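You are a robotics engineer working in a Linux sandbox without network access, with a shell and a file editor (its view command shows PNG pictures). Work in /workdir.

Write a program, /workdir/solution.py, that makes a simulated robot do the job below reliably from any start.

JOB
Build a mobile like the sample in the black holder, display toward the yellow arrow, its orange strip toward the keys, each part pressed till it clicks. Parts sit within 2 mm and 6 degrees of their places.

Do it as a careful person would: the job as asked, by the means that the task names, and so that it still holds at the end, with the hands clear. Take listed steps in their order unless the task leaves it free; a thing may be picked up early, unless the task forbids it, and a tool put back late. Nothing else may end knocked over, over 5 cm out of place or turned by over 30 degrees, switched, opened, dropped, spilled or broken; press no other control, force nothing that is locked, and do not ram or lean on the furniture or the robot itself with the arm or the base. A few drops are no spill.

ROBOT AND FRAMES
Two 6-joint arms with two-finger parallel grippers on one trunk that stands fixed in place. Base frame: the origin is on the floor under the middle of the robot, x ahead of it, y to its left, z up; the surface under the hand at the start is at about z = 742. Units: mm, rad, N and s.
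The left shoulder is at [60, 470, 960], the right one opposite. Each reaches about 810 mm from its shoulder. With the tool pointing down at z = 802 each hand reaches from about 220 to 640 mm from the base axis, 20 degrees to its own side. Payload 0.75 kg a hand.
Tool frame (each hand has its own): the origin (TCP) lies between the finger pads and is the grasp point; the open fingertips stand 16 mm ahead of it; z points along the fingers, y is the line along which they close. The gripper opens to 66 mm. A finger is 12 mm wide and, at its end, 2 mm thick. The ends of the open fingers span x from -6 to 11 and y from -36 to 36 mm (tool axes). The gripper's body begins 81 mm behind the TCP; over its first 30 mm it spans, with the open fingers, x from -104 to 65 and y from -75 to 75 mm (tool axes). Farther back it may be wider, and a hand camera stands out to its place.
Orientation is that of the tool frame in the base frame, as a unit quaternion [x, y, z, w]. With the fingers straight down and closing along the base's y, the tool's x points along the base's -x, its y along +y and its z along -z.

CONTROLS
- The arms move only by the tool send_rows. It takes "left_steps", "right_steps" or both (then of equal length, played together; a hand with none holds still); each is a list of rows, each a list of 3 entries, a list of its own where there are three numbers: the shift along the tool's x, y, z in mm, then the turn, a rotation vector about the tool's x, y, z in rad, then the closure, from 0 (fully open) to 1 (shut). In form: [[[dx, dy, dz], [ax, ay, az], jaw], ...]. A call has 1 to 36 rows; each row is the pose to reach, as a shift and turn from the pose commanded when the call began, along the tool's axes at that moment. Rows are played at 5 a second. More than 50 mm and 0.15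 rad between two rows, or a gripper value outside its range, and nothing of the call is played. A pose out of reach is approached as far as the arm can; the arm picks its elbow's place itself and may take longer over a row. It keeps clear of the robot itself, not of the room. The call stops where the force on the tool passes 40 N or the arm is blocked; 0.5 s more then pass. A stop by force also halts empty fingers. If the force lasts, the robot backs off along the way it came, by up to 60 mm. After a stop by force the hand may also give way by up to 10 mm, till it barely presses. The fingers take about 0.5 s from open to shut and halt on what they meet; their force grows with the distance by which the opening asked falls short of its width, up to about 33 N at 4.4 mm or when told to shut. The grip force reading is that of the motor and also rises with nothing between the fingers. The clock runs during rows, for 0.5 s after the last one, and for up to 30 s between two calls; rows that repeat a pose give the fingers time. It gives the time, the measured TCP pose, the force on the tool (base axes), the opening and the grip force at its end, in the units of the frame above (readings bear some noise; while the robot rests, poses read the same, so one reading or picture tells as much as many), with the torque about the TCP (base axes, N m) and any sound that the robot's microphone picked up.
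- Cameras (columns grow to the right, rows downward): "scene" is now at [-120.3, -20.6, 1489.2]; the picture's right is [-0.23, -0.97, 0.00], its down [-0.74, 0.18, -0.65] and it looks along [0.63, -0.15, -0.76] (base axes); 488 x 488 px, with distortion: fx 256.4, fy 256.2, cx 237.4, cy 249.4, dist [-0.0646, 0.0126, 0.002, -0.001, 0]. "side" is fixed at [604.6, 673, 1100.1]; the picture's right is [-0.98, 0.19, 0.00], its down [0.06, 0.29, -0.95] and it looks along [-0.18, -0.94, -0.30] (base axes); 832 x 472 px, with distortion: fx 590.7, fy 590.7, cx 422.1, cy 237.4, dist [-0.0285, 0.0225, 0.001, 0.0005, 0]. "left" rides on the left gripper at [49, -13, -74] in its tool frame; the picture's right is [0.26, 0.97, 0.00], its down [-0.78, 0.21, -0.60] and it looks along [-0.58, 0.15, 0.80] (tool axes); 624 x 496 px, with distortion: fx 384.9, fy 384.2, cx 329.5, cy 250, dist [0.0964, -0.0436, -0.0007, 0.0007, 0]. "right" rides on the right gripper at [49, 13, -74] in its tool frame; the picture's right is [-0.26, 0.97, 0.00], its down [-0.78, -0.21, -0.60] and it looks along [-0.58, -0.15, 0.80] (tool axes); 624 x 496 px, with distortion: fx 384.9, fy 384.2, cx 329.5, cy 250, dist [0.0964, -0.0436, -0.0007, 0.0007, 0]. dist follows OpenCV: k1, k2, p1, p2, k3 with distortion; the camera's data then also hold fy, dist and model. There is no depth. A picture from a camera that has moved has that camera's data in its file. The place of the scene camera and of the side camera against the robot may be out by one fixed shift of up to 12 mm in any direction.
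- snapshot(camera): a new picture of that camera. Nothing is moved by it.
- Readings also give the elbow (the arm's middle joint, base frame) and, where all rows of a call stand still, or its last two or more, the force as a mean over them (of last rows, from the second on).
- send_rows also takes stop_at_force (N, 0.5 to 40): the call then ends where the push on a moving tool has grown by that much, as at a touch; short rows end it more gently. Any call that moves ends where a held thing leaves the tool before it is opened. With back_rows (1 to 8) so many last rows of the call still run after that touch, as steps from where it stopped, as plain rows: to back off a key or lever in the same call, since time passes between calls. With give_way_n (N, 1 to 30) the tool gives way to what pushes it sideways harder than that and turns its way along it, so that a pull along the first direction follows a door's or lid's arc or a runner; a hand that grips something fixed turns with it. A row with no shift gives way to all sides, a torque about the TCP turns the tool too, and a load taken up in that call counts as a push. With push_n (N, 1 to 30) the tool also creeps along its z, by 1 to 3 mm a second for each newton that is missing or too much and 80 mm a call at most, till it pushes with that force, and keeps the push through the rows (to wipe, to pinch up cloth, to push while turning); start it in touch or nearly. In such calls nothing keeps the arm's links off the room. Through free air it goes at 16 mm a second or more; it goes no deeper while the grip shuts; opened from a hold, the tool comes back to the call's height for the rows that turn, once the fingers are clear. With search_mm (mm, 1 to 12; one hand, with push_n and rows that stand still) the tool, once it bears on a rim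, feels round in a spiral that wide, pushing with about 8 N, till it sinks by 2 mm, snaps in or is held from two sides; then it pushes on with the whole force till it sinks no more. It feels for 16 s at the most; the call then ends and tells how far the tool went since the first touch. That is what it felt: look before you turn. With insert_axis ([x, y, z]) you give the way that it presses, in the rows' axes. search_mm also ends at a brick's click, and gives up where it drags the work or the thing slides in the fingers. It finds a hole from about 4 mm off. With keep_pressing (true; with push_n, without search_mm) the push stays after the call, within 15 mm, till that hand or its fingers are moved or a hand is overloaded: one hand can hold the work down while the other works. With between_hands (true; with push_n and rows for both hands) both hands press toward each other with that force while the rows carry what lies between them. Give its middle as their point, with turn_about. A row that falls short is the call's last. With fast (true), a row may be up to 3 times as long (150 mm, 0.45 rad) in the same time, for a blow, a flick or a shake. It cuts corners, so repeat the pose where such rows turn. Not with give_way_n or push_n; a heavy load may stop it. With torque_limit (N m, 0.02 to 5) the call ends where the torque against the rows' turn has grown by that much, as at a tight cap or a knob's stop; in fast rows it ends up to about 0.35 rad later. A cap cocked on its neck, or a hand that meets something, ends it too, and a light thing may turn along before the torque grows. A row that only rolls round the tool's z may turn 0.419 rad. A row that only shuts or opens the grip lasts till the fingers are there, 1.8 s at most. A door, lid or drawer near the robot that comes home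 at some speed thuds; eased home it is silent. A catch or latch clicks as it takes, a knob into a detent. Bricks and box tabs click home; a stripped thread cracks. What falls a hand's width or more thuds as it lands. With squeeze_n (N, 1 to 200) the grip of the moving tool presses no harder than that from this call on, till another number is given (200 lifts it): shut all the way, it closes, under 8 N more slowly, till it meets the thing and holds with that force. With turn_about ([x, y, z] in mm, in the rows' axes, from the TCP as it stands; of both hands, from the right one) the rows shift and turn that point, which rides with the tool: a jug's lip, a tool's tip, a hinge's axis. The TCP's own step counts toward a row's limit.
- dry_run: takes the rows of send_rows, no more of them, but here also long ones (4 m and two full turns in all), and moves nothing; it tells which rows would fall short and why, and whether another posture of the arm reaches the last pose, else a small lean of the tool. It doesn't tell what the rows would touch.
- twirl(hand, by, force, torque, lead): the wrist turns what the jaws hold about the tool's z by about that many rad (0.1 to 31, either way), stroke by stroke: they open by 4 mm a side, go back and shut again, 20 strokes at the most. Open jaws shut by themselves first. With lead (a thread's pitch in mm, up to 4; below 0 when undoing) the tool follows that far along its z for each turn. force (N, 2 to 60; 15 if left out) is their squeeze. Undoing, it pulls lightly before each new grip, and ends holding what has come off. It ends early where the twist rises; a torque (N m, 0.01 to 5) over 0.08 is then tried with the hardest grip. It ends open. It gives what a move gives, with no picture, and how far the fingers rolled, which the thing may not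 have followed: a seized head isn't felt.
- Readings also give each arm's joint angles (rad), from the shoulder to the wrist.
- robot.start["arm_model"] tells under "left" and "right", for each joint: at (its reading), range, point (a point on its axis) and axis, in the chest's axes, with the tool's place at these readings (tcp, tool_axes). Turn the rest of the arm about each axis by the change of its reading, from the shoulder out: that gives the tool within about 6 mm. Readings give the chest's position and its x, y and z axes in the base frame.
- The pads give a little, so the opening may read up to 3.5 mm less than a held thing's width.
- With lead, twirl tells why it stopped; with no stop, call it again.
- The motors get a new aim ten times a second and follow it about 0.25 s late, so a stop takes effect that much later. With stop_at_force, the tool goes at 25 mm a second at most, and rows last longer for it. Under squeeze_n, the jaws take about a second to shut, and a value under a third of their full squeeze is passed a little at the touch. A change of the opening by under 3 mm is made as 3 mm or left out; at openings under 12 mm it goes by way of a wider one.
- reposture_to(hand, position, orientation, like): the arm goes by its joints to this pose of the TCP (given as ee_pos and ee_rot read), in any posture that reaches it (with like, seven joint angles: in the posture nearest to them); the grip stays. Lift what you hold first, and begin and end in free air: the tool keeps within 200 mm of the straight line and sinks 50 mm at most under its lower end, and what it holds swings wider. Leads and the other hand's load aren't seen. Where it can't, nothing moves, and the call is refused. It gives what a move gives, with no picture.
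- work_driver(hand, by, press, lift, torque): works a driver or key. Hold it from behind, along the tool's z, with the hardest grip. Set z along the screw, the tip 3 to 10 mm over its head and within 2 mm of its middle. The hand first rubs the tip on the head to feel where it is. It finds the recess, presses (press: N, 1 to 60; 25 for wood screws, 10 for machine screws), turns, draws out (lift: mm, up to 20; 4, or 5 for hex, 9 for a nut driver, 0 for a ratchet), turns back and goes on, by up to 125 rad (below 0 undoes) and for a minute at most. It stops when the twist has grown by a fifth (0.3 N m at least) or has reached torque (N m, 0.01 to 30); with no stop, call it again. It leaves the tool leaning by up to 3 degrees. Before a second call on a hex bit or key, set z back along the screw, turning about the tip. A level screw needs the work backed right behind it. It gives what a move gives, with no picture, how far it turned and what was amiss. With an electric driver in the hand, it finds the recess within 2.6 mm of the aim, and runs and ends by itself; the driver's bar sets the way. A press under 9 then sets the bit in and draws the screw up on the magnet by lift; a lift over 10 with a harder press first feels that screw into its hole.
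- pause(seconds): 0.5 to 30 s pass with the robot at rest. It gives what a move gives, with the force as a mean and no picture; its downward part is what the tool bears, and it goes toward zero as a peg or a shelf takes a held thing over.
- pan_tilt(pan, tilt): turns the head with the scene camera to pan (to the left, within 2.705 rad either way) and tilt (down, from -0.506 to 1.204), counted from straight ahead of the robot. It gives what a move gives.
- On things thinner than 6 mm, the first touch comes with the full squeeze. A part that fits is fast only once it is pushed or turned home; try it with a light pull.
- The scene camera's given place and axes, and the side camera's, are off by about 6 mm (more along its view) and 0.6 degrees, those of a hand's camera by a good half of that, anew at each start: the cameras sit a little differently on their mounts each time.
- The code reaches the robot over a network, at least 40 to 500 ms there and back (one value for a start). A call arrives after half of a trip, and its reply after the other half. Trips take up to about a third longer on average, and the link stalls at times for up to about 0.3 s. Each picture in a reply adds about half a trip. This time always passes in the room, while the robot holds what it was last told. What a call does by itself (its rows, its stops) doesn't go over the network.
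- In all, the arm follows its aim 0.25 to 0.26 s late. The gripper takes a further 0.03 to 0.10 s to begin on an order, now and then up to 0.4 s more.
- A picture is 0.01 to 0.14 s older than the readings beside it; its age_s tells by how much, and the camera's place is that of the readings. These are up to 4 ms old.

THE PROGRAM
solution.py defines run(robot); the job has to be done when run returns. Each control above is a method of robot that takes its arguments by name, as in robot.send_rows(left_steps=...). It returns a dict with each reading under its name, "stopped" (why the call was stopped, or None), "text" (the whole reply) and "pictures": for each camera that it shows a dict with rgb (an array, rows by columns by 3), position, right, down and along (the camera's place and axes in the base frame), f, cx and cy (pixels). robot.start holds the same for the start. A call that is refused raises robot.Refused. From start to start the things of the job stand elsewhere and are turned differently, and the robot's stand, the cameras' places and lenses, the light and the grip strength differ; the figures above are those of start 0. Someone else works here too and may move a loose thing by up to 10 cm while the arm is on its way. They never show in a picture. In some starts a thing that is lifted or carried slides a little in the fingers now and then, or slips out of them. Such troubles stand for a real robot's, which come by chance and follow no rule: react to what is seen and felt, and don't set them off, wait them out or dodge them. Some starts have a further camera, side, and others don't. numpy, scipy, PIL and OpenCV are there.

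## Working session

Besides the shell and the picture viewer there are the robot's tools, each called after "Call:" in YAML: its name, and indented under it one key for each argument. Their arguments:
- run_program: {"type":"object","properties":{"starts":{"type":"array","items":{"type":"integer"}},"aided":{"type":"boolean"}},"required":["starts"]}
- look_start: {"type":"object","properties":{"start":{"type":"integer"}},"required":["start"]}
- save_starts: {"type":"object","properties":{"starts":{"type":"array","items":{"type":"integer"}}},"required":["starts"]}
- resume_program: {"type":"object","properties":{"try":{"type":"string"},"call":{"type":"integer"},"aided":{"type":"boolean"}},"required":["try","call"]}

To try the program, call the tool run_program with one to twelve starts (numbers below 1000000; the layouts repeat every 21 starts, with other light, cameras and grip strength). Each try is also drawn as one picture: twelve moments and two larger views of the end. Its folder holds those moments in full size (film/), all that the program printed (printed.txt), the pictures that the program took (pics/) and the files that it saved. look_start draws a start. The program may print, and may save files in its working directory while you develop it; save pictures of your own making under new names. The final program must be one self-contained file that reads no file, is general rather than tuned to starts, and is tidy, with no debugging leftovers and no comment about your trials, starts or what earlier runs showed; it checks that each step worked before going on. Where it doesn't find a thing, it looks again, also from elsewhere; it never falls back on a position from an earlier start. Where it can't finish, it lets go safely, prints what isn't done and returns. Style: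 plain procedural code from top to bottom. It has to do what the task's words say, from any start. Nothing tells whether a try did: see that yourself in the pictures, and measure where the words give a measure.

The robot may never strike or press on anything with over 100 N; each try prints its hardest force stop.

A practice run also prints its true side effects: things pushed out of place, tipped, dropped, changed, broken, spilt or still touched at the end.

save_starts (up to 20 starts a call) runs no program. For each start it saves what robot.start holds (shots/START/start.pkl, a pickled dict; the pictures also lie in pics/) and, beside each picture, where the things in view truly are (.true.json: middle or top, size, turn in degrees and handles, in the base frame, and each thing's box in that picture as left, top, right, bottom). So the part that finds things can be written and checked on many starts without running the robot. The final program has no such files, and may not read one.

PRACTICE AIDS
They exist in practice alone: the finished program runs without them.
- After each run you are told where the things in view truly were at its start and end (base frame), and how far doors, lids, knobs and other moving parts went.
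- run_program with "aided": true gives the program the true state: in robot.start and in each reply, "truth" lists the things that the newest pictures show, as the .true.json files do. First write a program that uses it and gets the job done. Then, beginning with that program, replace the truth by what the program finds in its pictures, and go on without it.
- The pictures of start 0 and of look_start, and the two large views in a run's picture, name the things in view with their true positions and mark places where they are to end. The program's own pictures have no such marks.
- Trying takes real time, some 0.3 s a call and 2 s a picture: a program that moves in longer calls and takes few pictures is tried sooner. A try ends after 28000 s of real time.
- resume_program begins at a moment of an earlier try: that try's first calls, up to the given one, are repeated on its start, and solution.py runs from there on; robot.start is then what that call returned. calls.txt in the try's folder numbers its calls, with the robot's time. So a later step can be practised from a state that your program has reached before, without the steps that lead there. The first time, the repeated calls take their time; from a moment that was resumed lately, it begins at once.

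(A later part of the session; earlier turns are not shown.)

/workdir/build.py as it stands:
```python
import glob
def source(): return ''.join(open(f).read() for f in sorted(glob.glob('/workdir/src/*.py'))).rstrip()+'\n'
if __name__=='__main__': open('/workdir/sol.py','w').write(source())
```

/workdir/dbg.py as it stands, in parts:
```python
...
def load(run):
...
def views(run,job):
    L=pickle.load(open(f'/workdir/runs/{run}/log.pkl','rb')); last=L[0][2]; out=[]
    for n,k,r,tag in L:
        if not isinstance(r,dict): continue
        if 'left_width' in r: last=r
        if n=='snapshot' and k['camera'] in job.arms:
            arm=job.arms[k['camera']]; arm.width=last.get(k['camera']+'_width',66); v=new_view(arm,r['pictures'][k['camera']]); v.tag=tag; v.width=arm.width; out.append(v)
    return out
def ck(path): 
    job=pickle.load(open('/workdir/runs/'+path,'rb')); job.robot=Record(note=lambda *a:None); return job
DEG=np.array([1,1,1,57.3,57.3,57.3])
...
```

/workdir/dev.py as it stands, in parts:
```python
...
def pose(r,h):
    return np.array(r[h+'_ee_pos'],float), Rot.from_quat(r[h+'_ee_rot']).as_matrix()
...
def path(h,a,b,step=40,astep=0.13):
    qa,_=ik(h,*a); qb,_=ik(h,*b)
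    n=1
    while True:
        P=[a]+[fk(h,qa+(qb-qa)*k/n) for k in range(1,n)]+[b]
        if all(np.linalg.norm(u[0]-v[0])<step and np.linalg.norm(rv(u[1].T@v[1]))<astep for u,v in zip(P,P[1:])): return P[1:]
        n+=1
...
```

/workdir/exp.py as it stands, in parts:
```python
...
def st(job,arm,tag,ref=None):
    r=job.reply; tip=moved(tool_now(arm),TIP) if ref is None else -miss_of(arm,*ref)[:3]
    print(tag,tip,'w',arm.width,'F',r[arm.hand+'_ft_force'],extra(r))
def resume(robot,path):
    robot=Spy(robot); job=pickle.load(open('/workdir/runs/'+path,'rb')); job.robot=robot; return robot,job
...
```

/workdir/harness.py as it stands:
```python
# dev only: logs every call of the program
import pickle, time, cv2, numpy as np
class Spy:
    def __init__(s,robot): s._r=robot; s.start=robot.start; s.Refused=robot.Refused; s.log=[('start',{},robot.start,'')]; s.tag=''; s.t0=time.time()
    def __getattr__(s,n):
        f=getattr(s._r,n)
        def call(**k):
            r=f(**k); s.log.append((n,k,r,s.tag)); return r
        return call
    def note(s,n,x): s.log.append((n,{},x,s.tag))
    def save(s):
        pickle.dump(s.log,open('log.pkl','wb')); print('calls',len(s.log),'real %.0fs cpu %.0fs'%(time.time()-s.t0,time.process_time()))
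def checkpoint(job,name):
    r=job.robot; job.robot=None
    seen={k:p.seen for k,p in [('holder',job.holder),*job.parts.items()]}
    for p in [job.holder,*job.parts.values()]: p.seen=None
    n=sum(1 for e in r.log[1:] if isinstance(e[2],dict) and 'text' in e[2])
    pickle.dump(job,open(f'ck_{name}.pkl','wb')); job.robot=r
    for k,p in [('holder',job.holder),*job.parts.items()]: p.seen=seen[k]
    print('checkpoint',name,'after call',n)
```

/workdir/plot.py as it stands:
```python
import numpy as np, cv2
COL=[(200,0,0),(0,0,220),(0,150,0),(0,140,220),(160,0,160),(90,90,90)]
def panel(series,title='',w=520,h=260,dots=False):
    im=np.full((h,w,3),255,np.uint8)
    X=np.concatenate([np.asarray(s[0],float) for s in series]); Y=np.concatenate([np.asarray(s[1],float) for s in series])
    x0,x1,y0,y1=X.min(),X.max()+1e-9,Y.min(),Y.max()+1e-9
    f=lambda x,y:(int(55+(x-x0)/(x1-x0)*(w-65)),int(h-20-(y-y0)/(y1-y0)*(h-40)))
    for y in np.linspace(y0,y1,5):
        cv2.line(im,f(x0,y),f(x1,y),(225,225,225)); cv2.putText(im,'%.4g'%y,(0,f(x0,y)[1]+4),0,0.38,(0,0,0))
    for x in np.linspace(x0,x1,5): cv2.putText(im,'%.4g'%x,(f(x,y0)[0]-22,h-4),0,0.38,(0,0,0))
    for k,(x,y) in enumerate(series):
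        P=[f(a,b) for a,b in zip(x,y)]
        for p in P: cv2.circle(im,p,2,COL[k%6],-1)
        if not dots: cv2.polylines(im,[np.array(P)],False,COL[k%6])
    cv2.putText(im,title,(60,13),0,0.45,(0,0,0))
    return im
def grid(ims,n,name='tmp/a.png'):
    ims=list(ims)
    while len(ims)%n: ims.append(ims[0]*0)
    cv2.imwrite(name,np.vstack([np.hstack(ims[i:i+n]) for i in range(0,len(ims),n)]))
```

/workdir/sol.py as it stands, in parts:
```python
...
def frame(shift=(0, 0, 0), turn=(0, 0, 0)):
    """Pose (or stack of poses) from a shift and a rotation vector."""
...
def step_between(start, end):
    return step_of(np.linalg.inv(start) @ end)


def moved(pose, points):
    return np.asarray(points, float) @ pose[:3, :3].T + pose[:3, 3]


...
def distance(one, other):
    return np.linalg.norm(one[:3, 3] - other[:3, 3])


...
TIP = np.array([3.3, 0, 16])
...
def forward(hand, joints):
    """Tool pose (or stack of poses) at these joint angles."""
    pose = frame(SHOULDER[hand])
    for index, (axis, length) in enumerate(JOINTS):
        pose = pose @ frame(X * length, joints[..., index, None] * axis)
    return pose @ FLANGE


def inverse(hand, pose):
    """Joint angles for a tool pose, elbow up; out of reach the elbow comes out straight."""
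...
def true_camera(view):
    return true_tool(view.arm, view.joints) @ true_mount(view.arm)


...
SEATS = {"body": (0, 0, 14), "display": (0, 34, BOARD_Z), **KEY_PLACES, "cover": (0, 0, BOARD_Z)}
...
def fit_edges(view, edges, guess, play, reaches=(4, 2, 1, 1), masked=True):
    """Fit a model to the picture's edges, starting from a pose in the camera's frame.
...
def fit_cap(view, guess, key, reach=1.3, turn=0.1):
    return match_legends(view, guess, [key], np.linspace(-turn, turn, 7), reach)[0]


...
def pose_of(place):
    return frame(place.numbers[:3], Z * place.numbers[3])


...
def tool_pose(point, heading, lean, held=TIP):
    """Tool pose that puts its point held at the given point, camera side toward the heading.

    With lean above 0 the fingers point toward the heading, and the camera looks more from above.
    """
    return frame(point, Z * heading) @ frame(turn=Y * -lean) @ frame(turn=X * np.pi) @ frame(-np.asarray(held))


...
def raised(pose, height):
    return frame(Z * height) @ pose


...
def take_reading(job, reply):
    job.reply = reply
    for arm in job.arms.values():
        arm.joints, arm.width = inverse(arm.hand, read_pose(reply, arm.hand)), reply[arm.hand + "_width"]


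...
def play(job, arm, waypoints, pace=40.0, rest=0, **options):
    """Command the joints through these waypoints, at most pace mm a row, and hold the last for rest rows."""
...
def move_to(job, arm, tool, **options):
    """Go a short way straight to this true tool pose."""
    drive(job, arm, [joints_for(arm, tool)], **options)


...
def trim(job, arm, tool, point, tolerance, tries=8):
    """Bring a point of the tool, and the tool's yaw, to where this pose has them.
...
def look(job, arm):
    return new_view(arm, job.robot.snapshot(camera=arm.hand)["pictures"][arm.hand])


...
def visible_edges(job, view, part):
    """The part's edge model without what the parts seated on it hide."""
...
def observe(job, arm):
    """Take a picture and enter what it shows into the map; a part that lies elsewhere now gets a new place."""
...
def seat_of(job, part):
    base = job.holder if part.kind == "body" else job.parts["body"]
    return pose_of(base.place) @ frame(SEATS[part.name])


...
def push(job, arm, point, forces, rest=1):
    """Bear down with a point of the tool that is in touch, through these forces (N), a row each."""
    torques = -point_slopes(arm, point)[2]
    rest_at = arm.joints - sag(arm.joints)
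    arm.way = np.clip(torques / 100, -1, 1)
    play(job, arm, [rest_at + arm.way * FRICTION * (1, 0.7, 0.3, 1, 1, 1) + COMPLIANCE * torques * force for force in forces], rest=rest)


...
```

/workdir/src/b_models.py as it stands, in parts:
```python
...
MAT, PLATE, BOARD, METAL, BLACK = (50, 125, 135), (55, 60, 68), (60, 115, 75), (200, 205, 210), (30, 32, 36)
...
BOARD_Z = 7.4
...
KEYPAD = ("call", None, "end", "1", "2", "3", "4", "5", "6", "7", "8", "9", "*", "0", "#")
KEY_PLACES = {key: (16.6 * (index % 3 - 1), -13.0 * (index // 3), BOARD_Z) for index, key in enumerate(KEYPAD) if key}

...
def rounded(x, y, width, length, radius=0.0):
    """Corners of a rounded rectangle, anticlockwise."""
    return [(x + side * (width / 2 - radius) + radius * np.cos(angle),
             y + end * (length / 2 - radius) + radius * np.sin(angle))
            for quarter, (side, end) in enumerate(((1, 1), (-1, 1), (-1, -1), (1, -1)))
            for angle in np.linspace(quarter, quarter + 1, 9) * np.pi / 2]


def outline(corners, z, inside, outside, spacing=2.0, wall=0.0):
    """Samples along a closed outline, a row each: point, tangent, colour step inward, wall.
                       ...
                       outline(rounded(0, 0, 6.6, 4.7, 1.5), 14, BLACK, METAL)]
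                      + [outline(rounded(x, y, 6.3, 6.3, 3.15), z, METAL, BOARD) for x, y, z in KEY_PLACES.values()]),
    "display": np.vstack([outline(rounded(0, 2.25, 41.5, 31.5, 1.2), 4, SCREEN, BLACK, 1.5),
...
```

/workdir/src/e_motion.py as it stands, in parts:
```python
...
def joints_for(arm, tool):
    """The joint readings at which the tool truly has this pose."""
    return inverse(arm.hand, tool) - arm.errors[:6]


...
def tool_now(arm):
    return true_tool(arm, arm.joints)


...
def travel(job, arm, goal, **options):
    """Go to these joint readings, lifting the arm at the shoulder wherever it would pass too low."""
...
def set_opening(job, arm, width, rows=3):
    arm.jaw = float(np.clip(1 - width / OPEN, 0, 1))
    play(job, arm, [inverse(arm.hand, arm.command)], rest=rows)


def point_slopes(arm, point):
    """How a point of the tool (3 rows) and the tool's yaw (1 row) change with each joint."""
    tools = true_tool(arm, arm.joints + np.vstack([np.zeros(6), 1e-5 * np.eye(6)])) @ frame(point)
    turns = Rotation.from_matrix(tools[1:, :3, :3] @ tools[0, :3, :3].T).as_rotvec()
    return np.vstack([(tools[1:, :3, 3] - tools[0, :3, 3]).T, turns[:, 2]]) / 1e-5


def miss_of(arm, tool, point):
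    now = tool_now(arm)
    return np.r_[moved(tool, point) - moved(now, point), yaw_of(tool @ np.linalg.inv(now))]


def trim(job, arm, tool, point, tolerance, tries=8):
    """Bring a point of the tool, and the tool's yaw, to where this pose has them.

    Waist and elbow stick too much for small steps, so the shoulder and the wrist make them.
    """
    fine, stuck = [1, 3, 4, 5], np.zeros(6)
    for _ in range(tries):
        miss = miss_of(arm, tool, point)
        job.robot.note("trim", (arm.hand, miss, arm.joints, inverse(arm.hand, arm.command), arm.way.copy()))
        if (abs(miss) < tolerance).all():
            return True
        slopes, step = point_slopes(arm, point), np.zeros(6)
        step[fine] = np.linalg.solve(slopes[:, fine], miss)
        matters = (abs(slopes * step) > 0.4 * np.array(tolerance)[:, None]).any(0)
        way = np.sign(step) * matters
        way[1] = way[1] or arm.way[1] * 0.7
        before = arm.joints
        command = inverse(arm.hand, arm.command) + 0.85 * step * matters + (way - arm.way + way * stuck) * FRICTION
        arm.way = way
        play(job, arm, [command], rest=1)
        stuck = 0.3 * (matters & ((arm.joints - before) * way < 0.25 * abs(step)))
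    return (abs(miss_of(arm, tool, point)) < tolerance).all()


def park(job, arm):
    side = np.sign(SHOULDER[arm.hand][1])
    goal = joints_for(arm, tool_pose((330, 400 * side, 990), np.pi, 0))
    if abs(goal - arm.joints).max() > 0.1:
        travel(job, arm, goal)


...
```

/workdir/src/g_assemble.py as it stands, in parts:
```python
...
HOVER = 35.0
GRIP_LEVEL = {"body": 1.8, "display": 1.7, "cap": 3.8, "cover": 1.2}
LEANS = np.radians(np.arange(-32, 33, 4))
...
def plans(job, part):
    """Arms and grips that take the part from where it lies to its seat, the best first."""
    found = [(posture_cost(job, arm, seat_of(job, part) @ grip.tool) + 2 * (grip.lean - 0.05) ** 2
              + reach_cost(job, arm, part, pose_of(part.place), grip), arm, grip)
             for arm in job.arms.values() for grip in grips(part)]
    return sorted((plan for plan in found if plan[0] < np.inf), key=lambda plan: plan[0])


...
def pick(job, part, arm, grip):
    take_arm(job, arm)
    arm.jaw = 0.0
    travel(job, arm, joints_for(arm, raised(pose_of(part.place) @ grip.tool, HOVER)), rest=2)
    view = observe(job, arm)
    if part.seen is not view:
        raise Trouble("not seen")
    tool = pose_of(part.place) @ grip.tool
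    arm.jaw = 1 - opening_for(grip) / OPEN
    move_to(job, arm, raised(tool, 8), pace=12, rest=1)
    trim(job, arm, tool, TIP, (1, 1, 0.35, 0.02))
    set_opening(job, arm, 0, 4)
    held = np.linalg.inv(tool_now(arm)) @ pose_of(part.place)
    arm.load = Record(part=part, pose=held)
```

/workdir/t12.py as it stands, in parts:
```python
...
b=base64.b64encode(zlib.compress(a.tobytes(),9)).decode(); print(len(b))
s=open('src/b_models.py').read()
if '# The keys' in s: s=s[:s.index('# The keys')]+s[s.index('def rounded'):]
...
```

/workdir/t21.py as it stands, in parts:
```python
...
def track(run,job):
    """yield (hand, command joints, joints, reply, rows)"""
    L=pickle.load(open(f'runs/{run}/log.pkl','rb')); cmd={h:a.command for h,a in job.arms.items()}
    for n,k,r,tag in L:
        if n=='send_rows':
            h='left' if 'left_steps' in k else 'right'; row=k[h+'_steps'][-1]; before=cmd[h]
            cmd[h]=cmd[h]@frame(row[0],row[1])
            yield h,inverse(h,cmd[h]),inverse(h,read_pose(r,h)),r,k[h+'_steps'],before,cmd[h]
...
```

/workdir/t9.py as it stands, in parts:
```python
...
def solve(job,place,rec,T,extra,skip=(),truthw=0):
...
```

View /workdir/tmp/a.png

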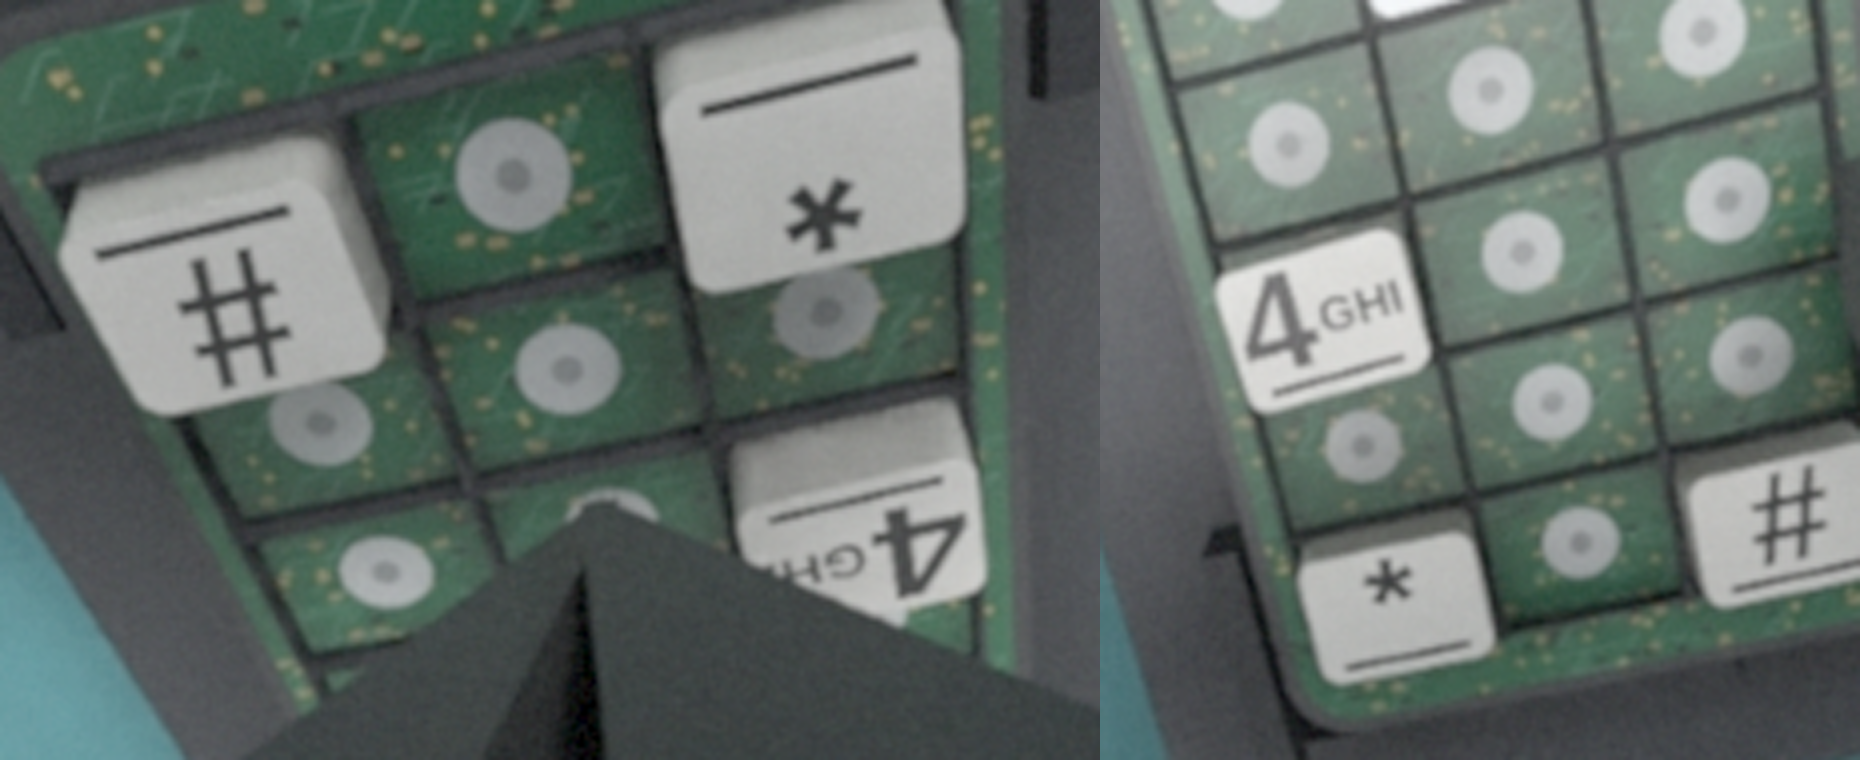

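```bash
cd /workdir
cat > t22.py <<'E'
from dbg import *
job=ck('015_start3/ck_caps.pkl'); b=job.parts['body']
def rel(v,keys):
    fit=fit_edges(v,visible_edges(job,v,b),np.linalg.inv(true_camera(v))@pose_of(b.place),(1,1,.3,.002,.002,.02),(2,1,1))
    B=true_camera(v)@fit.pose; eye=moved(np.linalg.inv(B),true_camera(v)[:3,3]); out={}
    print('  body',step_between(pose_of(b.place),B)*DEG,'%.2f'%fit.share)
    for k in keys:
        S=B@frame(SEATS[k]); m=fit_cap(v,S,k,3,.1); d=step_between(S,m.pose)*DEG
        sl=(eye-SEATS[k]-Z*6.6); sl=sl[:2]/sl[2]
        print('    ',k,'%.2f'%m.score,d[[0,1,5]],'slope',sl); out[k]=(d[:2],sl,m.score)
    return out
V=views('015_start3',job)
for i in (5,6): print('015',i); rel(V[i],'*')
for i in (12,13): print('015',i); rel(V[i],'*#')
for i in (19,20): print('015',i); rel(V[i],'*#4')
V=views('016_start3',job); R=[]
for i in (0,2,4): print('016',i); R.append(rel(V[i],'*#4'))
for k in '*#4':
    A=np.vstack([np.c_[np.eye(2),-r[k][1]] for r in R if r[k][2]>.8]); y=np.concatenate([r[k][0] for r in R if r[k][2]>.8])
    x=np.linalg.lstsq(A,y,rcond=None)[0]; print(k,x,A@x-y)
E
OPENBLAS_NUM_THREADS=1 python t22.py
```

```text
015 5
  body [-0.21  0.58  0.11 -0.01 -0.    0.07] 1.00
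     * 0.97 [ 0.15 -0.6  -0.83] slope [0.1  0.24]
015 6
  body [-0.02 -0.08  0.09 -0.01 -0.    0.05] 1.00
     * 0.98 [-0.03 -0.07 -0.4 ] slope [0.09 0.23]
015 12
  body [ 0.06  0.35 -0.2  -0.12  0.03  0.02] 0.97
     * 0.97 [-0.1   0.37 -0.39] slope [ 0.24 -0.52]
     # 0.97 [-0.05  0.89  1.02] slope [-0.08 -0.52]
015 13
  body [ 0.33  0.21 -0.18 -0.1   0.03  0.04] 0.98
     * 0.98 [-0.08  0.37 -0.13] slope [ 0.2  -0.52]
     # 0.95 [0.14 0.2  0.13] slope [-0.11 -0.52]
015 19
  body [ 0.03  0.66  0.21 -0.02 -0.    0.01] 0.99
     * 0.97 [-0.01 -0.22 -0.38] slope [0.09 0.42]
     # 0.96 [ 0.14 -0.3   0.44] slope [-0.19  0.42]
     4 0.98 [ 0.   -0.63 -0.74] slope [0.09 0.21]
015 20
  body [ 0.05  0.07  0.15 -0.01 -0.    0.01] 1.00
     * 0.96 [-0.03 -0.17 -0.23] slope [0.1  0.39]
     # 0.96 [ 0.1  -0.25  0.58] slope [-0.16  0.39]
     4 0.95 [-0.17  0.09 -0.64] slope [0.1  0.18]
016 0
  body [ 0.05 -0.    0.12 -0.01 -0.    0.05] 1.00
     * 0.97 [-0.04 -0.14 -0.05] slope [0.1  0.38]
     # 0.96 [ 0.08 -0.24  0.66] slope [-0.17  0.38]
     4 0.95 [-0.25 -0.52  2.7 ] slope [0.1  0.17]
016 2
  body [ 0.52 -0.1  -0.12 -0.02  0.01  0.08] 0.96
     * 0.97 [ 0.05  0.33 -0.67] slope [ 0.04 -0.44]
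     # 0.95 [0.22 0.22 1.09] slope [-0.28 -0.44]
     4 0.97 [-0.1   1.    2.26] slope [ 0.04 -0.69]
016 4
  body [ 0.37  0.27 -0.24 -0.12  0.02  0.03] 0.99
     * 0.97 [ 0.01  0.29 -0.48] slope [ 0.06 -0.43]
     # 0.93 [0.23 0.18 0.91] slope [-0.28 -0.43]
     4 0.93 [-0.15  1.01  2.51] slope [ 0.06 -0.69]
* [0.04 0.07 0.56] [ 0.03 -0.   -0.03 -0.02  0.    0.02]
# [ 0.04 -0.04  0.56] [ 0.06 -0.01 -0.03 -0.01 -0.03  0.02]
4 [-0.05 -0.22  1.78] [ 0.02 -0.   -0.02  0.    0.   -0.  ]
```

```bash
cd /workdir
cat > t23.py <<'E'
from t21 import *
for run,c in (('012_start3','011_start3/ck_survey.pkl'),('014_start3','012_start3/ck_body.pkl'),('015_start3','014_start3/ck_display.pkl'),('016_start3','015_start3/ck_caps.pkl')):
    prev=None
    for h,c,j,r,rows,b,a in track(run,ck(c)):
        if prev is not None and prev[0]==h and distance(a,b)<1e-3:
            print(run[:3],h[0],'dpos',np.array(r[h+'_ee_pos'])-prev[3],'dj',((j-prev[2])*1000).round(1),'cmd-j before',((prev[1]-prev[2]+sag(j))*1000).round(1),'w',r[h+'_width'])
        prev=(h,c,j,np.array(r[h+'_ee_pos']))
E
OPENBLAS_NUM_THREADS=1 python t23.py
```

```text
012 l dpos [ 0.5 -0.1  0.5] dj [-0.8 -1.4  0.3  5.5 -1.7 -2. ] cmd-j before [-4.2 -5.6  1.4  3.  -3.3  0.5] w 57.0
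012 l dpos [-0.2 -0.1 -0.2] dj [-0.4  0.   0.7 -0.1 -0.7 -0.2] cmd-j before [ 0.3  9.2 12.1  0.  -3.   1.1] w 66.1
014 l dpos [0.7 0.4 0.5] dj [ 0.8 -1.4  0.6  2.6 -1.6 -3.8] cmd-j before [ 3.1 -5.5 -2.5 -1.6 -5.3  0.8] w 38.8
014 l dpos [ 0.   0.2 -0.3] dj [ 0.9 -0.6  2.3 -2.  -2.6 -0.2] cmd-j before [-0.2 10.4  9.8  0.6 -1.8  2. ] w 47.9
015 r dpos [-0.5 -0.1 -0.3] dj [ 0.2 -1.2  3.4 -0.  -2.1 -2.8] cmd-j before [ 1.3 14.5  1.1  1.1 -1.1 -5.6] w 13.7
015 r dpos [-2.2  1.5  0. ] dj [ 4.1 -0.6  1.4  1.8 -1.9 -3.1] cmd-j before [11.7  9.2  4.7  6.1 -3.1 -6.6] w 20.1
015 r dpos [-0.5  0.3  0.7] dj [-0.5 -0.9 -0.7  4.6  3.5  0.1] cmd-j before [-1.4 -8.6 -4.6  7.1  3.6  0.2] w 13.7
015 r dpos [ 0.6 -0.6 -0.2] dj [ 0.   0.1  0.6 -5.  -0.4 -0.4] cmd-j before [-1.6 15.6  4.4 -4.9 -2.4 -0.7] w 19.8
015 r dpos [0.4 0.1 0.7] dj [-0.2 -1.9  0.9  0.9 -1.7 -0.6] cmd-j before [ -1.  -11.8   0.6   0.8  -2.7   1.8] w 13.7
015 r dpos [-0.9  2.9  0.9] dj [ 3.1 -0.5 -0.5  3.1 -8.6  0.8] cmd-j before [  7.7 -15.2   1.5   6.1 -14.4  -1. ] w 19.8
016 r dpos [0.7 0.5 1.3] dj [-1.  -2.5 -0.1  1.8 -1.8 -0.4] cmd-j before [ -1.9 -11.2   3.1  -5.6  -4.    1.9] w 0.0
016 r dpos [-0.4  0.1 -1.1] dj [-0.8  0.8  2.4  5.2 -3.6 -1.4] cmd-j before [-3.4 12.8  8.3 -0.2 -6.5 -0.4] w 20.1
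```

```bash
cd /workdir && cat > solution.py <<'E'
import sys
sys.path.insert(0,'/workdir')
from exp import *
def run(robot):
    robot,job=resume(robot,'015_start3/ck_caps.pkl'); rng=np.random.default_rng(0)
    try:
        arm=job.arms['right']; part=job.parts['4']; lean=np.radians(16)
        T=seat_of(job,part)@tool_pose(Z*7.2,np.pi/2,lean,np.array([-2,0,16])); ref=(T,TIP); arm.jaw=1.0
        move_to(job,arm,raised(T,8),pace=12,rest=3); trim(job,arm,raised(T,3.5),TIP,(1,1,2,1)); move_to(job,arm,raised(T,-1),pace=3,rest=1); st(job,arm,'  touch',ref)
        for f in (5,8,11,14,17,20,25):
            push(job,arm,TIP,(f,)); st(job,arm,'  push%d'%f,ref)
            if 'heard' in job.reply['text']: break
        move_to(job,arm,raised(T,40),pace=12,rest=2)
        C0=arm.command.copy()
        def rec(kind,s,k): robot.note('n',(kind,s,k,inverse('right',arm.command),arm.joints.copy(),job.reply['clock']))
        for rep in range(5):
          for kind in ('rows0','rows4','repo'):
            for s in (0.3,1.5,6):
                d=rng.normal(size=3); d*=s/np.linalg.norm(d); 
                if d@(C0[:3,3]-arm.command[:3,3])<0: d=-d
                C=frame(d)@arm.command
                if kind=='repo':
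                    try: take_reading(job,robot.reposture_to(hand='right',position=C[:3,3].tolist(),orientation=Rotation.from_matrix(C[:3,:3]).as_quat().tolist())); arm.command=C
                    except robot.Refused as e: print(e); continue
                else: play(job,arm,[inverse('right',C)],rest=int(kind[-1]))
                rec(kind,s,0)
                take_reading(job,robot.pause(seconds=0.5)); rec(kind,s,1)
                take_reading(job,robot.send_rows(right_steps=[[[0,0,0],[0,0,0],arm.jaw]])); rec(kind,s,2)
                take_reading(job,robot.send_rows(right_steps=[[[0,0,0],[0,0,0],arm.jaw]])); rec(kind,s,3)
    finally: robot.save()
E
python build.py
```

```text
(no output)
```

Call:
resume_program:
  try: "015_start3"
  call: 302
  aided: true

```text
start 3: the program ran to its end; ended at 779 s after 193 calls; force stops 0; side effects: none; picture: runs/017_start3/film.png
truly, at the start (base frame, mm): keypad phone body middle [273.0, 49.0, 749.0], turned -29.0 degrees; small display middle [429.0, 181.0, 755.0], turned -79.0 degrees; call keycap middle [415.0, -85.0, 745.0], turned -59.0 degrees; end keycap middle [325.0, -49.0, 745.0], turned -16.0 degrees; one keycap middle [539.0, 38.0, 745.0], turned 74.0 degrees; two keycap middle [296.0, -67.0, 745.0], turned -39.0 degrees; three keycap middle [559.0, -143.0, 745.0], turned 60.0 degrees; four keycap middle [540.0, -330.0, 745.0], turned 51.0 degrees; five keycap middle [607.0, -256.0, 745.0], turned -57.0 degrees; six keycap middle [588.0, 15.0, 745.0], turned -107.0 degrees; seven keycap middle [679.0, -134.0, 745.0], turned -9.0 degrees; eight keycap middle [389.0, -104.0, 745.0], turned -77.0 degrees; nine keycap middle [465.0, -225.0, 745.0], turned 127.0 degrees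; star keycap middle [535.0, -240.0, 745.0], turned 44.0 degrees; zero keycap middle [515.0, -67.0, 745.0], turned -102.0 degrees; hash keycap middle [520.0, -151.0, 745.0], turned -29.0 degrees
truly, at the end (base frame, mm): keypad phone body middle [431.0, 35.0, 763.0], turned -45.0 degrees; small display middle [455.0, 59.0, 765.0], turned -45.0 degrees; call keycap middle [415.0, -85.0, 745.0], turned -59.0 degrees; end keycap middle [325.0, -49.0, 745.0], turned -16.0 degrees; one keycap middle [539.0, 38.0, 745.0], turned 74.0 degrees; two keycap middle [296.0, -67.0, 745.0], turned -39.0 degrees; three keycap middle [559.0, -143.0, 745.0], turned 60.0 degrees; four keycap middle [401.0, 28.0, 767.0], turned -45.0 degrees; five keycap middle [607.0, -256.0, 745.0], turned -57.0 degrees; six keycap middle [588.0, 15.0, 745.0], turned -107.0 degrees; seven keycap middle [679.0, -134.0, 745.0], turned -9.0 degrees; eight keycap middle [389.0, -104.0, 745.0], turned -77.0 degrees; nine keycap middle [465.0, -225.0, 745.0], turned 127.0 degrees; star keycap middle [383.0, 10.0, 767.0], turned -45.0 degrees; zero keycap middle [515.0, -67.0, 745.0], turned -102.0 degrees; hash keycap middle [406.0, -13.0, 767.0], turned -44.0 degrees
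  touch [ 0.4  -0.    0.55] w 0.0 F [0.4, -0.5, 3.5] []
  push5 [0.29 0.12 0.45] w 0.0 F [2.6, 3.4, 5.1] []
  push8 [-0.14 -0.43  0.21] w 0.0 F [-0.7, -1.3, 7.3] []
  push11 [ 0.07 -0.76  0.11] w 0.0 F [-1.0, -2.2, 7.8] []
  push14 [ 0.09 -0.78  0.01] w 0.0 F [1.1, 2.4, 11.6] []
  push17 [ 0.09 -0.88 -0.19] w 0.0 F [0.8, 2.6, 14.7] []
  push20 [ 0.3  -0.57 -0.98] w 0.0 F [2.1, 3.7, 16.2] ['heard: snap']
calls 379 real 171s cpu 1s
```

```bash
cd /workdir
cat > t24.py <<'E'
from dbg import *
L=pickle.load(open('runs/017_start3/log.pkl','rb')); N=[r for n,k,r,t in L if n=='n']
for kind in ('rows0','rows4','repo'):
  for s in (0.3,1.5,6):
    idx=[i for i,r in enumerate(N) if r[0]==kind and r[1]==s and r[2]==0]
    print(kind,s,'dur %.1f'%np.mean([N[i][5]-N[i-1][5] for i in idx if i]))
    for j in (3,4):
        print('   j',j,' | '.join(' '.join('%5.1f'%((N[i+k][3]-N[i+k][4])[j]*1000) for k in range(4)) for i in idx))
    print('   moved by pause, zero, zero',np.mean([[distance(forward('right',N[i+k][4]),forward('right',N[i+k+1][4])) for k in range(3)] for i in idx],0))
E
OPENBLAS_NUM_THREADS=1 python t24.py
```

```text
rows0 0.3 dur 0.9
   j 3  -0.3  -0.8  -0.8  -1.0 |  -2.3  -0.5  -0.6  -0.6 |  -3.2  -3.2  -3.3  -3.3 |  -1.8  -1.8  -1.9  -1.9 |  -1.5  -1.5  -1.6  -1.6
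   j 4  -4.9  -1.3  -2.8  -5.2 |  -5.9  -3.2  -3.6  -3.4 |  -2.0  -2.2  -2.8  -3.1 |   1.6   1.7   1.8   1.4 |   0.4  -0.4  -0.6  -0.9
   moved by pause, zero, zero [0.23 0.23 0.23]
rows0 1.5 dur 0.9
   j 3  -3.1  -3.2  -3.2  -3.3 |  -2.5  -2.5  -2.0  -2.0 |  -2.6  -2.6  -2.6  -2.6 |  -1.0  -1.1  -1.1  -0.9 |  -0.7  -0.8  -0.8  -0.7
   j 4  -1.5  -3.7  -4.9  -6.7 |  -4.5  -4.0  -8.9  -8.4 |  -7.0  -7.2  -7.2  -7.5 |   0.3  -0.0  -0.2  -0.9 |  -3.0  -2.9  -2.7  -2.5
   moved by pause, zero, zero [0.26 0.13 0.23]
rows0 6 dur 0.9
   j 3  -5.8  -5.8  -5.7  -5.7 |  -4.8  -4.7  -4.6  -4.6 |  -3.7  -2.2  -2.3  -2.2 |  -0.1  -0.3  -0.3  -0.4 |  -5.8  -4.3  -4.2  -4.6
   j 4  -7.6  -6.9  -6.6  -6.9 |  -6.3  -5.1  -4.9  -4.6 |  -7.2  -5.3  -6.1  -7.5 |   4.1   2.3   1.9   1.0 |  -6.0  -4.2  -4.5  -4.7
   moved by pause, zero, zero [0.37 0.14 0.24]
rows4 0.3 dur 1.7
   j 3  -5.5  -5.7  -5.7  -5.7 |  -4.6  -4.6  -4.5  -4.5 |  -2.6  -2.6  -2.6  -2.6 |  -0.7   0.7   0.7  -1.5 |  -4.6  -4.4  -4.4  -0.6
   j 4  -6.2  -6.7  -6.8  -7.5 |  -3.9  -4.1  -3.9  -3.6 |  -3.2  -4.3  -4.6  -5.0 |   0.1   1.4  -0.5   0.4 |  -3.2  -2.3  -1.9  -0.3
   moved by pause, zero, zero [0.28 0.21 0.22]
rows4 1.5 dur 1.7
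   j 3  -2.4  -2.5  -3.0  -3.0 |  -1.4  -3.6  -3.6  -3.6 |  -2.1  -3.6  -3.5  -3.5 |   0.0  -2.2  -2.2  -0.8 |  -2.8  -2.7  -2.7  -4.2
   j 4  -4.4  -5.6  -1.3  -2.3 |  -3.9  -2.2  -2.2  -2.6 |  -4.0  -5.9  -5.2  -4.9 |   0.4   1.6   1.2   2.0 |  -4.8  -3.8  -3.2  -5.4
   moved by pause, zero, zero [0.3  0.21 0.27]
rows4 6 dur 1.7
   j 3   0.6  -3.1  -3.2  -1.7 |  -2.2  -2.3  -2.4  -0.9 |  -5.8  -5.8  -5.7  -5.7 |  -3.0  -3.1  -3.0  -1.5 |  -2.7  -2.7  -2.7  -1.3
   j 4  -5.6  -7.5  -8.3  -5.8 |  -1.1  -2.1  -2.3  -0.0 |  -5.0  -4.5  -4.3  -4.3 |   1.7  -0.8  -2.1  -0.4 |  -1.0  -1.7  -2.3   0.3
   moved by pause, zero, zero [0.28 0.18 0.2 ]
repo 0.3 dur 1.0
   j 3  -0.2   0.2   0.2   0.2 |  -0.9  -1.0  -1.0  -1.1 |  -5.5  -5.3  -5.3  -5.2 |  -1.5  -2.1  -2.1  -2.1 |  -1.5  -1.6  -1.6  -1.6
   j 4  -6.3  -5.3  -5.1  -4.3 |  -1.3  -2.3  -2.8  -3.1 |  -3.5  -3.0  -3.3  -3.1 |  -1.7   1.6   0.3  -0.6 |  -0.9  -2.2  -2.2  -2.4
   moved by pause, zero, zero [0.31 0.13 0.15]
repo 1.5 dur 0.9
   j 3  -1.1  -1.1  -1.1  -1.1 |  -2.3  -2.2  -1.7  -1.7 |  -4.6  -4.6  -4.6  -3.0 |  -2.4  -4.6  -4.6  -4.6 |  -1.0  -1.0  -2.5  -2.5
   j 4  -5.0  -3.9  -3.5  -2.7 |  -4.6  -4.1  -8.7  -8.5 |  -1.3  -2.1  -2.7  -0.3 |   0.3   0.9  -0.7  -1.7 |  -1.1   0.2  -2.1  -1.3
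   moved by pause, zero, zero [0.28 0.28 0.18]
repo 6 dur 0.9
   j 3  -1.8  -2.1  -2.2  -2.1 |  -3.6  -3.6  -3.5  -3.4 |  -1.2  -1.8  -1.8  -1.9 |  -2.6  -2.7  -2.7  -2.8 |  -0.2  -0.8  -0.9  -0.9
   j 4  -0.9  -1.7  -3.8  -4.6 |  -2.8  -2.6  -2.2  -1.9 |  -4.9   0.5   0.6   0.7 |   0.7  -0.2  -0.7  -1.2 |  -6.6  -0.4  -0.6  -0.5
   moved by pause, zero, zero [0.55 0.23 0.14]
```

```bash
cd /workdir && python - <<'E'
s=open('src/e_motion.py').read()
old=s[s.index("def trim("):s.index("def park(")]
new='''def lower(job, arm, tool, point, tolerance, tries=10):
    """Lower a point of the tool to where this pose has it: sideways (mm), height (mm) and yaw within the tolerance.

    Waist and elbow stick too much for small steps, so shoulder and wrist make them, and the shoulder never turns back.
    """
    fine = [1, 3, 4, 5]
    for _ in range(tries):
        miss = miss_of(arm, tool, point)
        job.robot.note("trim", (arm.hand, miss, arm.joints, inverse(arm.hand, arm.command), arm.way.copy()))
        miss[2] = min(miss[2], 0)
        if (np.array([np.hypot(*miss[:2]), -miss[2], abs(miss[3])]) < tolerance).all():
            return True
        step = np.zeros(6)
        step[fine] = np.linalg.solve(point_slopes(arm, point)[:, fine], miss * (0.8, 0.8, 0.7, 1))
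        step[1] = max(step[1], 0)
        play(job, arm, [inverse(arm.hand, arm.command) + step], rest=1)
    return False


'''
open('src/e_motion.py','w').write(s.replace(old,new))
s=open('src/g_assemble.py').read()
s=s.replace("trim(job, arm, tool, TIP, (1, 1, 0.35, 0.02))","lower(job, arm, tool, TIP, (1, 0.5, 0.02))")
s=s.replace('"cap": 3.8','"cap": 3.3')
open('src/g_assemble.py','w').write(s)
s=open('src/b_models.py').read()
s=s.replace("-13.0 * (index // 3), BOARD_Z) for","-13.0 * (index // 3), 8.0) for")
s=s.replace("[outline(rounded(x, y, 6.3, 6.3, 3.15), z, METAL, BOARD) for x, y, z in KEY_PLACES.values()]),","[outline(rounded(x, y, 6.3, 6.3, 3.15), BOARD_Z, METAL, BOARD)\n                         for x, y, _ in KEY_PLACES.values()]),")
open('src/b_models.py','w').write(s)
E
cat >> exp.py <<'E'
def relative(job,v,key,dz):
    b=job.parts['body']
    fit=fit_edges(v,visible_edges(job,v,b),np.linalg.inv(true_camera(v))@pose_of(b.place),(1,1,.3,.002,.002,.02),(2,1,1))
    B=true_camera(v)@fit.pose; S=B@frame(SEATS[key]); m=fit_cap(v,raised(S,dz),key,4.5,0.25)
    return m,(step_between(S,m.pose)*DEG)[[0,1,5]]
E
cat > solution.py <<'E'
import sys
sys.path.insert(0,'/workdir')
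from exp import *
def run(robot):
    robot,job=resume(robot,'015_start3/ck_caps.pkl'); rng=np.random.default_rng(3)
    try:
        for k in '*#4': job.parts[k].place.numbers[2]+=0.6; job.parts[k].place.height+=.6
        job.parts['4'].place.numbers[2]+=1.2; job.parts['4'].place.height+=1.2
        part=job.parts['8']; _,arm,grip=plans(job,part)[0]
        pick(job,part,arm,grip); move_to(job,arm,raised(tool_now(arm),30),pace=12,rest=1)
        travel(job,arm,joints_for(arm,raised(seat_of(job,part)@grip.tool,25)),rest=2); observe(job,arm); S=seat_of(job,part)
        for i in range(24):
            r=rng.uniform(0.8,1.6)+i*0.07; a=rng.uniform(0,6.28); off=frame((r*np.cos(a),r*np.sin(a),0),Z*rng.normal()*0.05)
            arm.load.pose[1,3]=0
            tool=S@off@np.linalg.inv(arm.load.pose); c=arm.load.pose[:3,3]; robot.tag=f'try{i}'
            move_to(job,arm,raised(tool,9),pace=12,rest=1); lower(job,arm,raised(tool,3),c,(1,.6,.02),5)
            at=step_between(S,tool_now(arm)@arm.load.pose)*DEG; look(job,arm)
            set_opening(job,arm,grip.width+5); at2=step_between(S,tool_now(arm)@arm.load.pose)*DEG; arm.load=None
            arm.jaw=1-36/66; move_to(job,arm,raised(tool_now(arm),22),pace=12,rest=2); v=look(job,arm)
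            m,d=relative(job,v,'8',1.2); print(i,'from',at[[0,1,2,5]],at2[:3],'to',d,'%.2f'%m.score)
            if m.score<0.6: break
            T=m.pose@grip.tool; arm.jaw=1-23/66
            move_to(job,arm,raised(T,7),pace=12,rest=1); lower(job,arm,T,TIP,(1.3,.5,.03),6); set_opening(job,arm,0,4)
            if arm.width<10: print('missed'); break
            arm.load=Record(part=part,pose=np.linalg.inv(tool_now(arm))@m.pose); move_to(job,arm,raised(tool_now(arm),18),pace=12,rest=1)
    finally: robot.save()
E
python build.py
```

```text
(no output)
```

Call:
resume_program:
  try: "015_start3"
  call: 302
  aided: true

```text
start 3: the program ran to its end; ended at 639 s after 51 calls; force stops 0; side effects: kp body is still touched; picture: runs/018_start3/film.png
truly, at the start (base frame, mm): keypad phone body middle [273.0, 49.0, 749.0], turned -29.0 degrees; small display middle [429.0, 181.0, 755.0], turned -79.0 degrees; call keycap middle [415.0, -85.0, 745.0], turned -59.0 degrees; end keycap middle [325.0, -49.0, 745.0], turned -16.0 degrees; one keycap middle [539.0, 38.0, 745.0], turned 74.0 degrees; two keycap middle [296.0, -67.0, 745.0], turned -39.0 degrees; three keycap middle [559.0, -143.0, 745.0], turned 60.0 degrees; four keycap middle [540.0, -330.0, 745.0], turned 51.0 degrees; five keycap middle [607.0, -256.0, 745.0], turned -57.0 degrees; six keycap middle [588.0, 15.0, 745.0], turned -107.0 degrees; seven keycap middle [679.0, -134.0, 745.0], turned -9.0 degrees; eight keycap middle [389.0, -104.0, 745.0], turned -77.0 degrees; nine keycap middle [465.0, -225.0, 745.0], turned 127.0 degrees; star keycap middle [535.0, -240.0, 745.0], turned 44.0 degrees; zero keycap middle [515.0, -67.0, 745.0], turned -102.0 degrees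; hash keycap middle [520.0, -151.0, 745.0], turned -29.0 degrees
truly, at the end (base frame, mm): keypad phone body middle [430.0, 39.0, 783.0], turned -42.0 degrees; small display middle [452.0, 64.0, 785.0], turned -43.0 degrees; call keycap middle [415.0, -85.0, 745.0], turned -59.0 degrees; end keycap middle [325.0, -49.0, 745.0], turned -16.0 degrees; one keycap middle [539.0, 38.0, 745.0], turned 74.0 degrees; two keycap middle [296.0, -67.0, 745.0], turned -39.0 degrees; three keycap middle [559.0, -143.0, 745.0], turned 60.0 degrees; four keycap middle [406.0, 41.0, 786.0], turned -139.0 degrees; five keycap middle [607.0, -256.0, 745.0], turned -57.0 degrees; six keycap middle [588.0, 15.0, 745.0], turned -107.0 degrees; seven keycap middle [679.0, -134.0, 745.0], turned -9.0 degrees; eight keycap middle [403.0, 11.0, 788.0], turned -47.0 degrees; nine keycap middle [465.0, -225.0, 745.0], turned 127.0 degrees; star keycap middle [382.0, 12.0, 785.0], turned -43.0 degrees; zero keycap middle [515.0, -67.0, 745.0], turned -102.0 degrees; hash keycap middle [406.0, -10.0, 789.0], turned -42.0 degrees
0 from [0.29 0.21 2.74 1.39] [ 1.02 -1.33  1.06] to [ 0.23 -0.4   1.9 ] 0.97
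1 from [ 0.32  0.45  1.83 -0.11] [ 0.5  -0.44 -1.27] to [-1.05 -0.12  0.87] 0.96
2 from [ 0.11  1.64  3.32 -2.59] [3.16 0.19 1.74] to [-4.31 -4.67  1.12] 0.40
calls 81 real 85s cpu 4s
```

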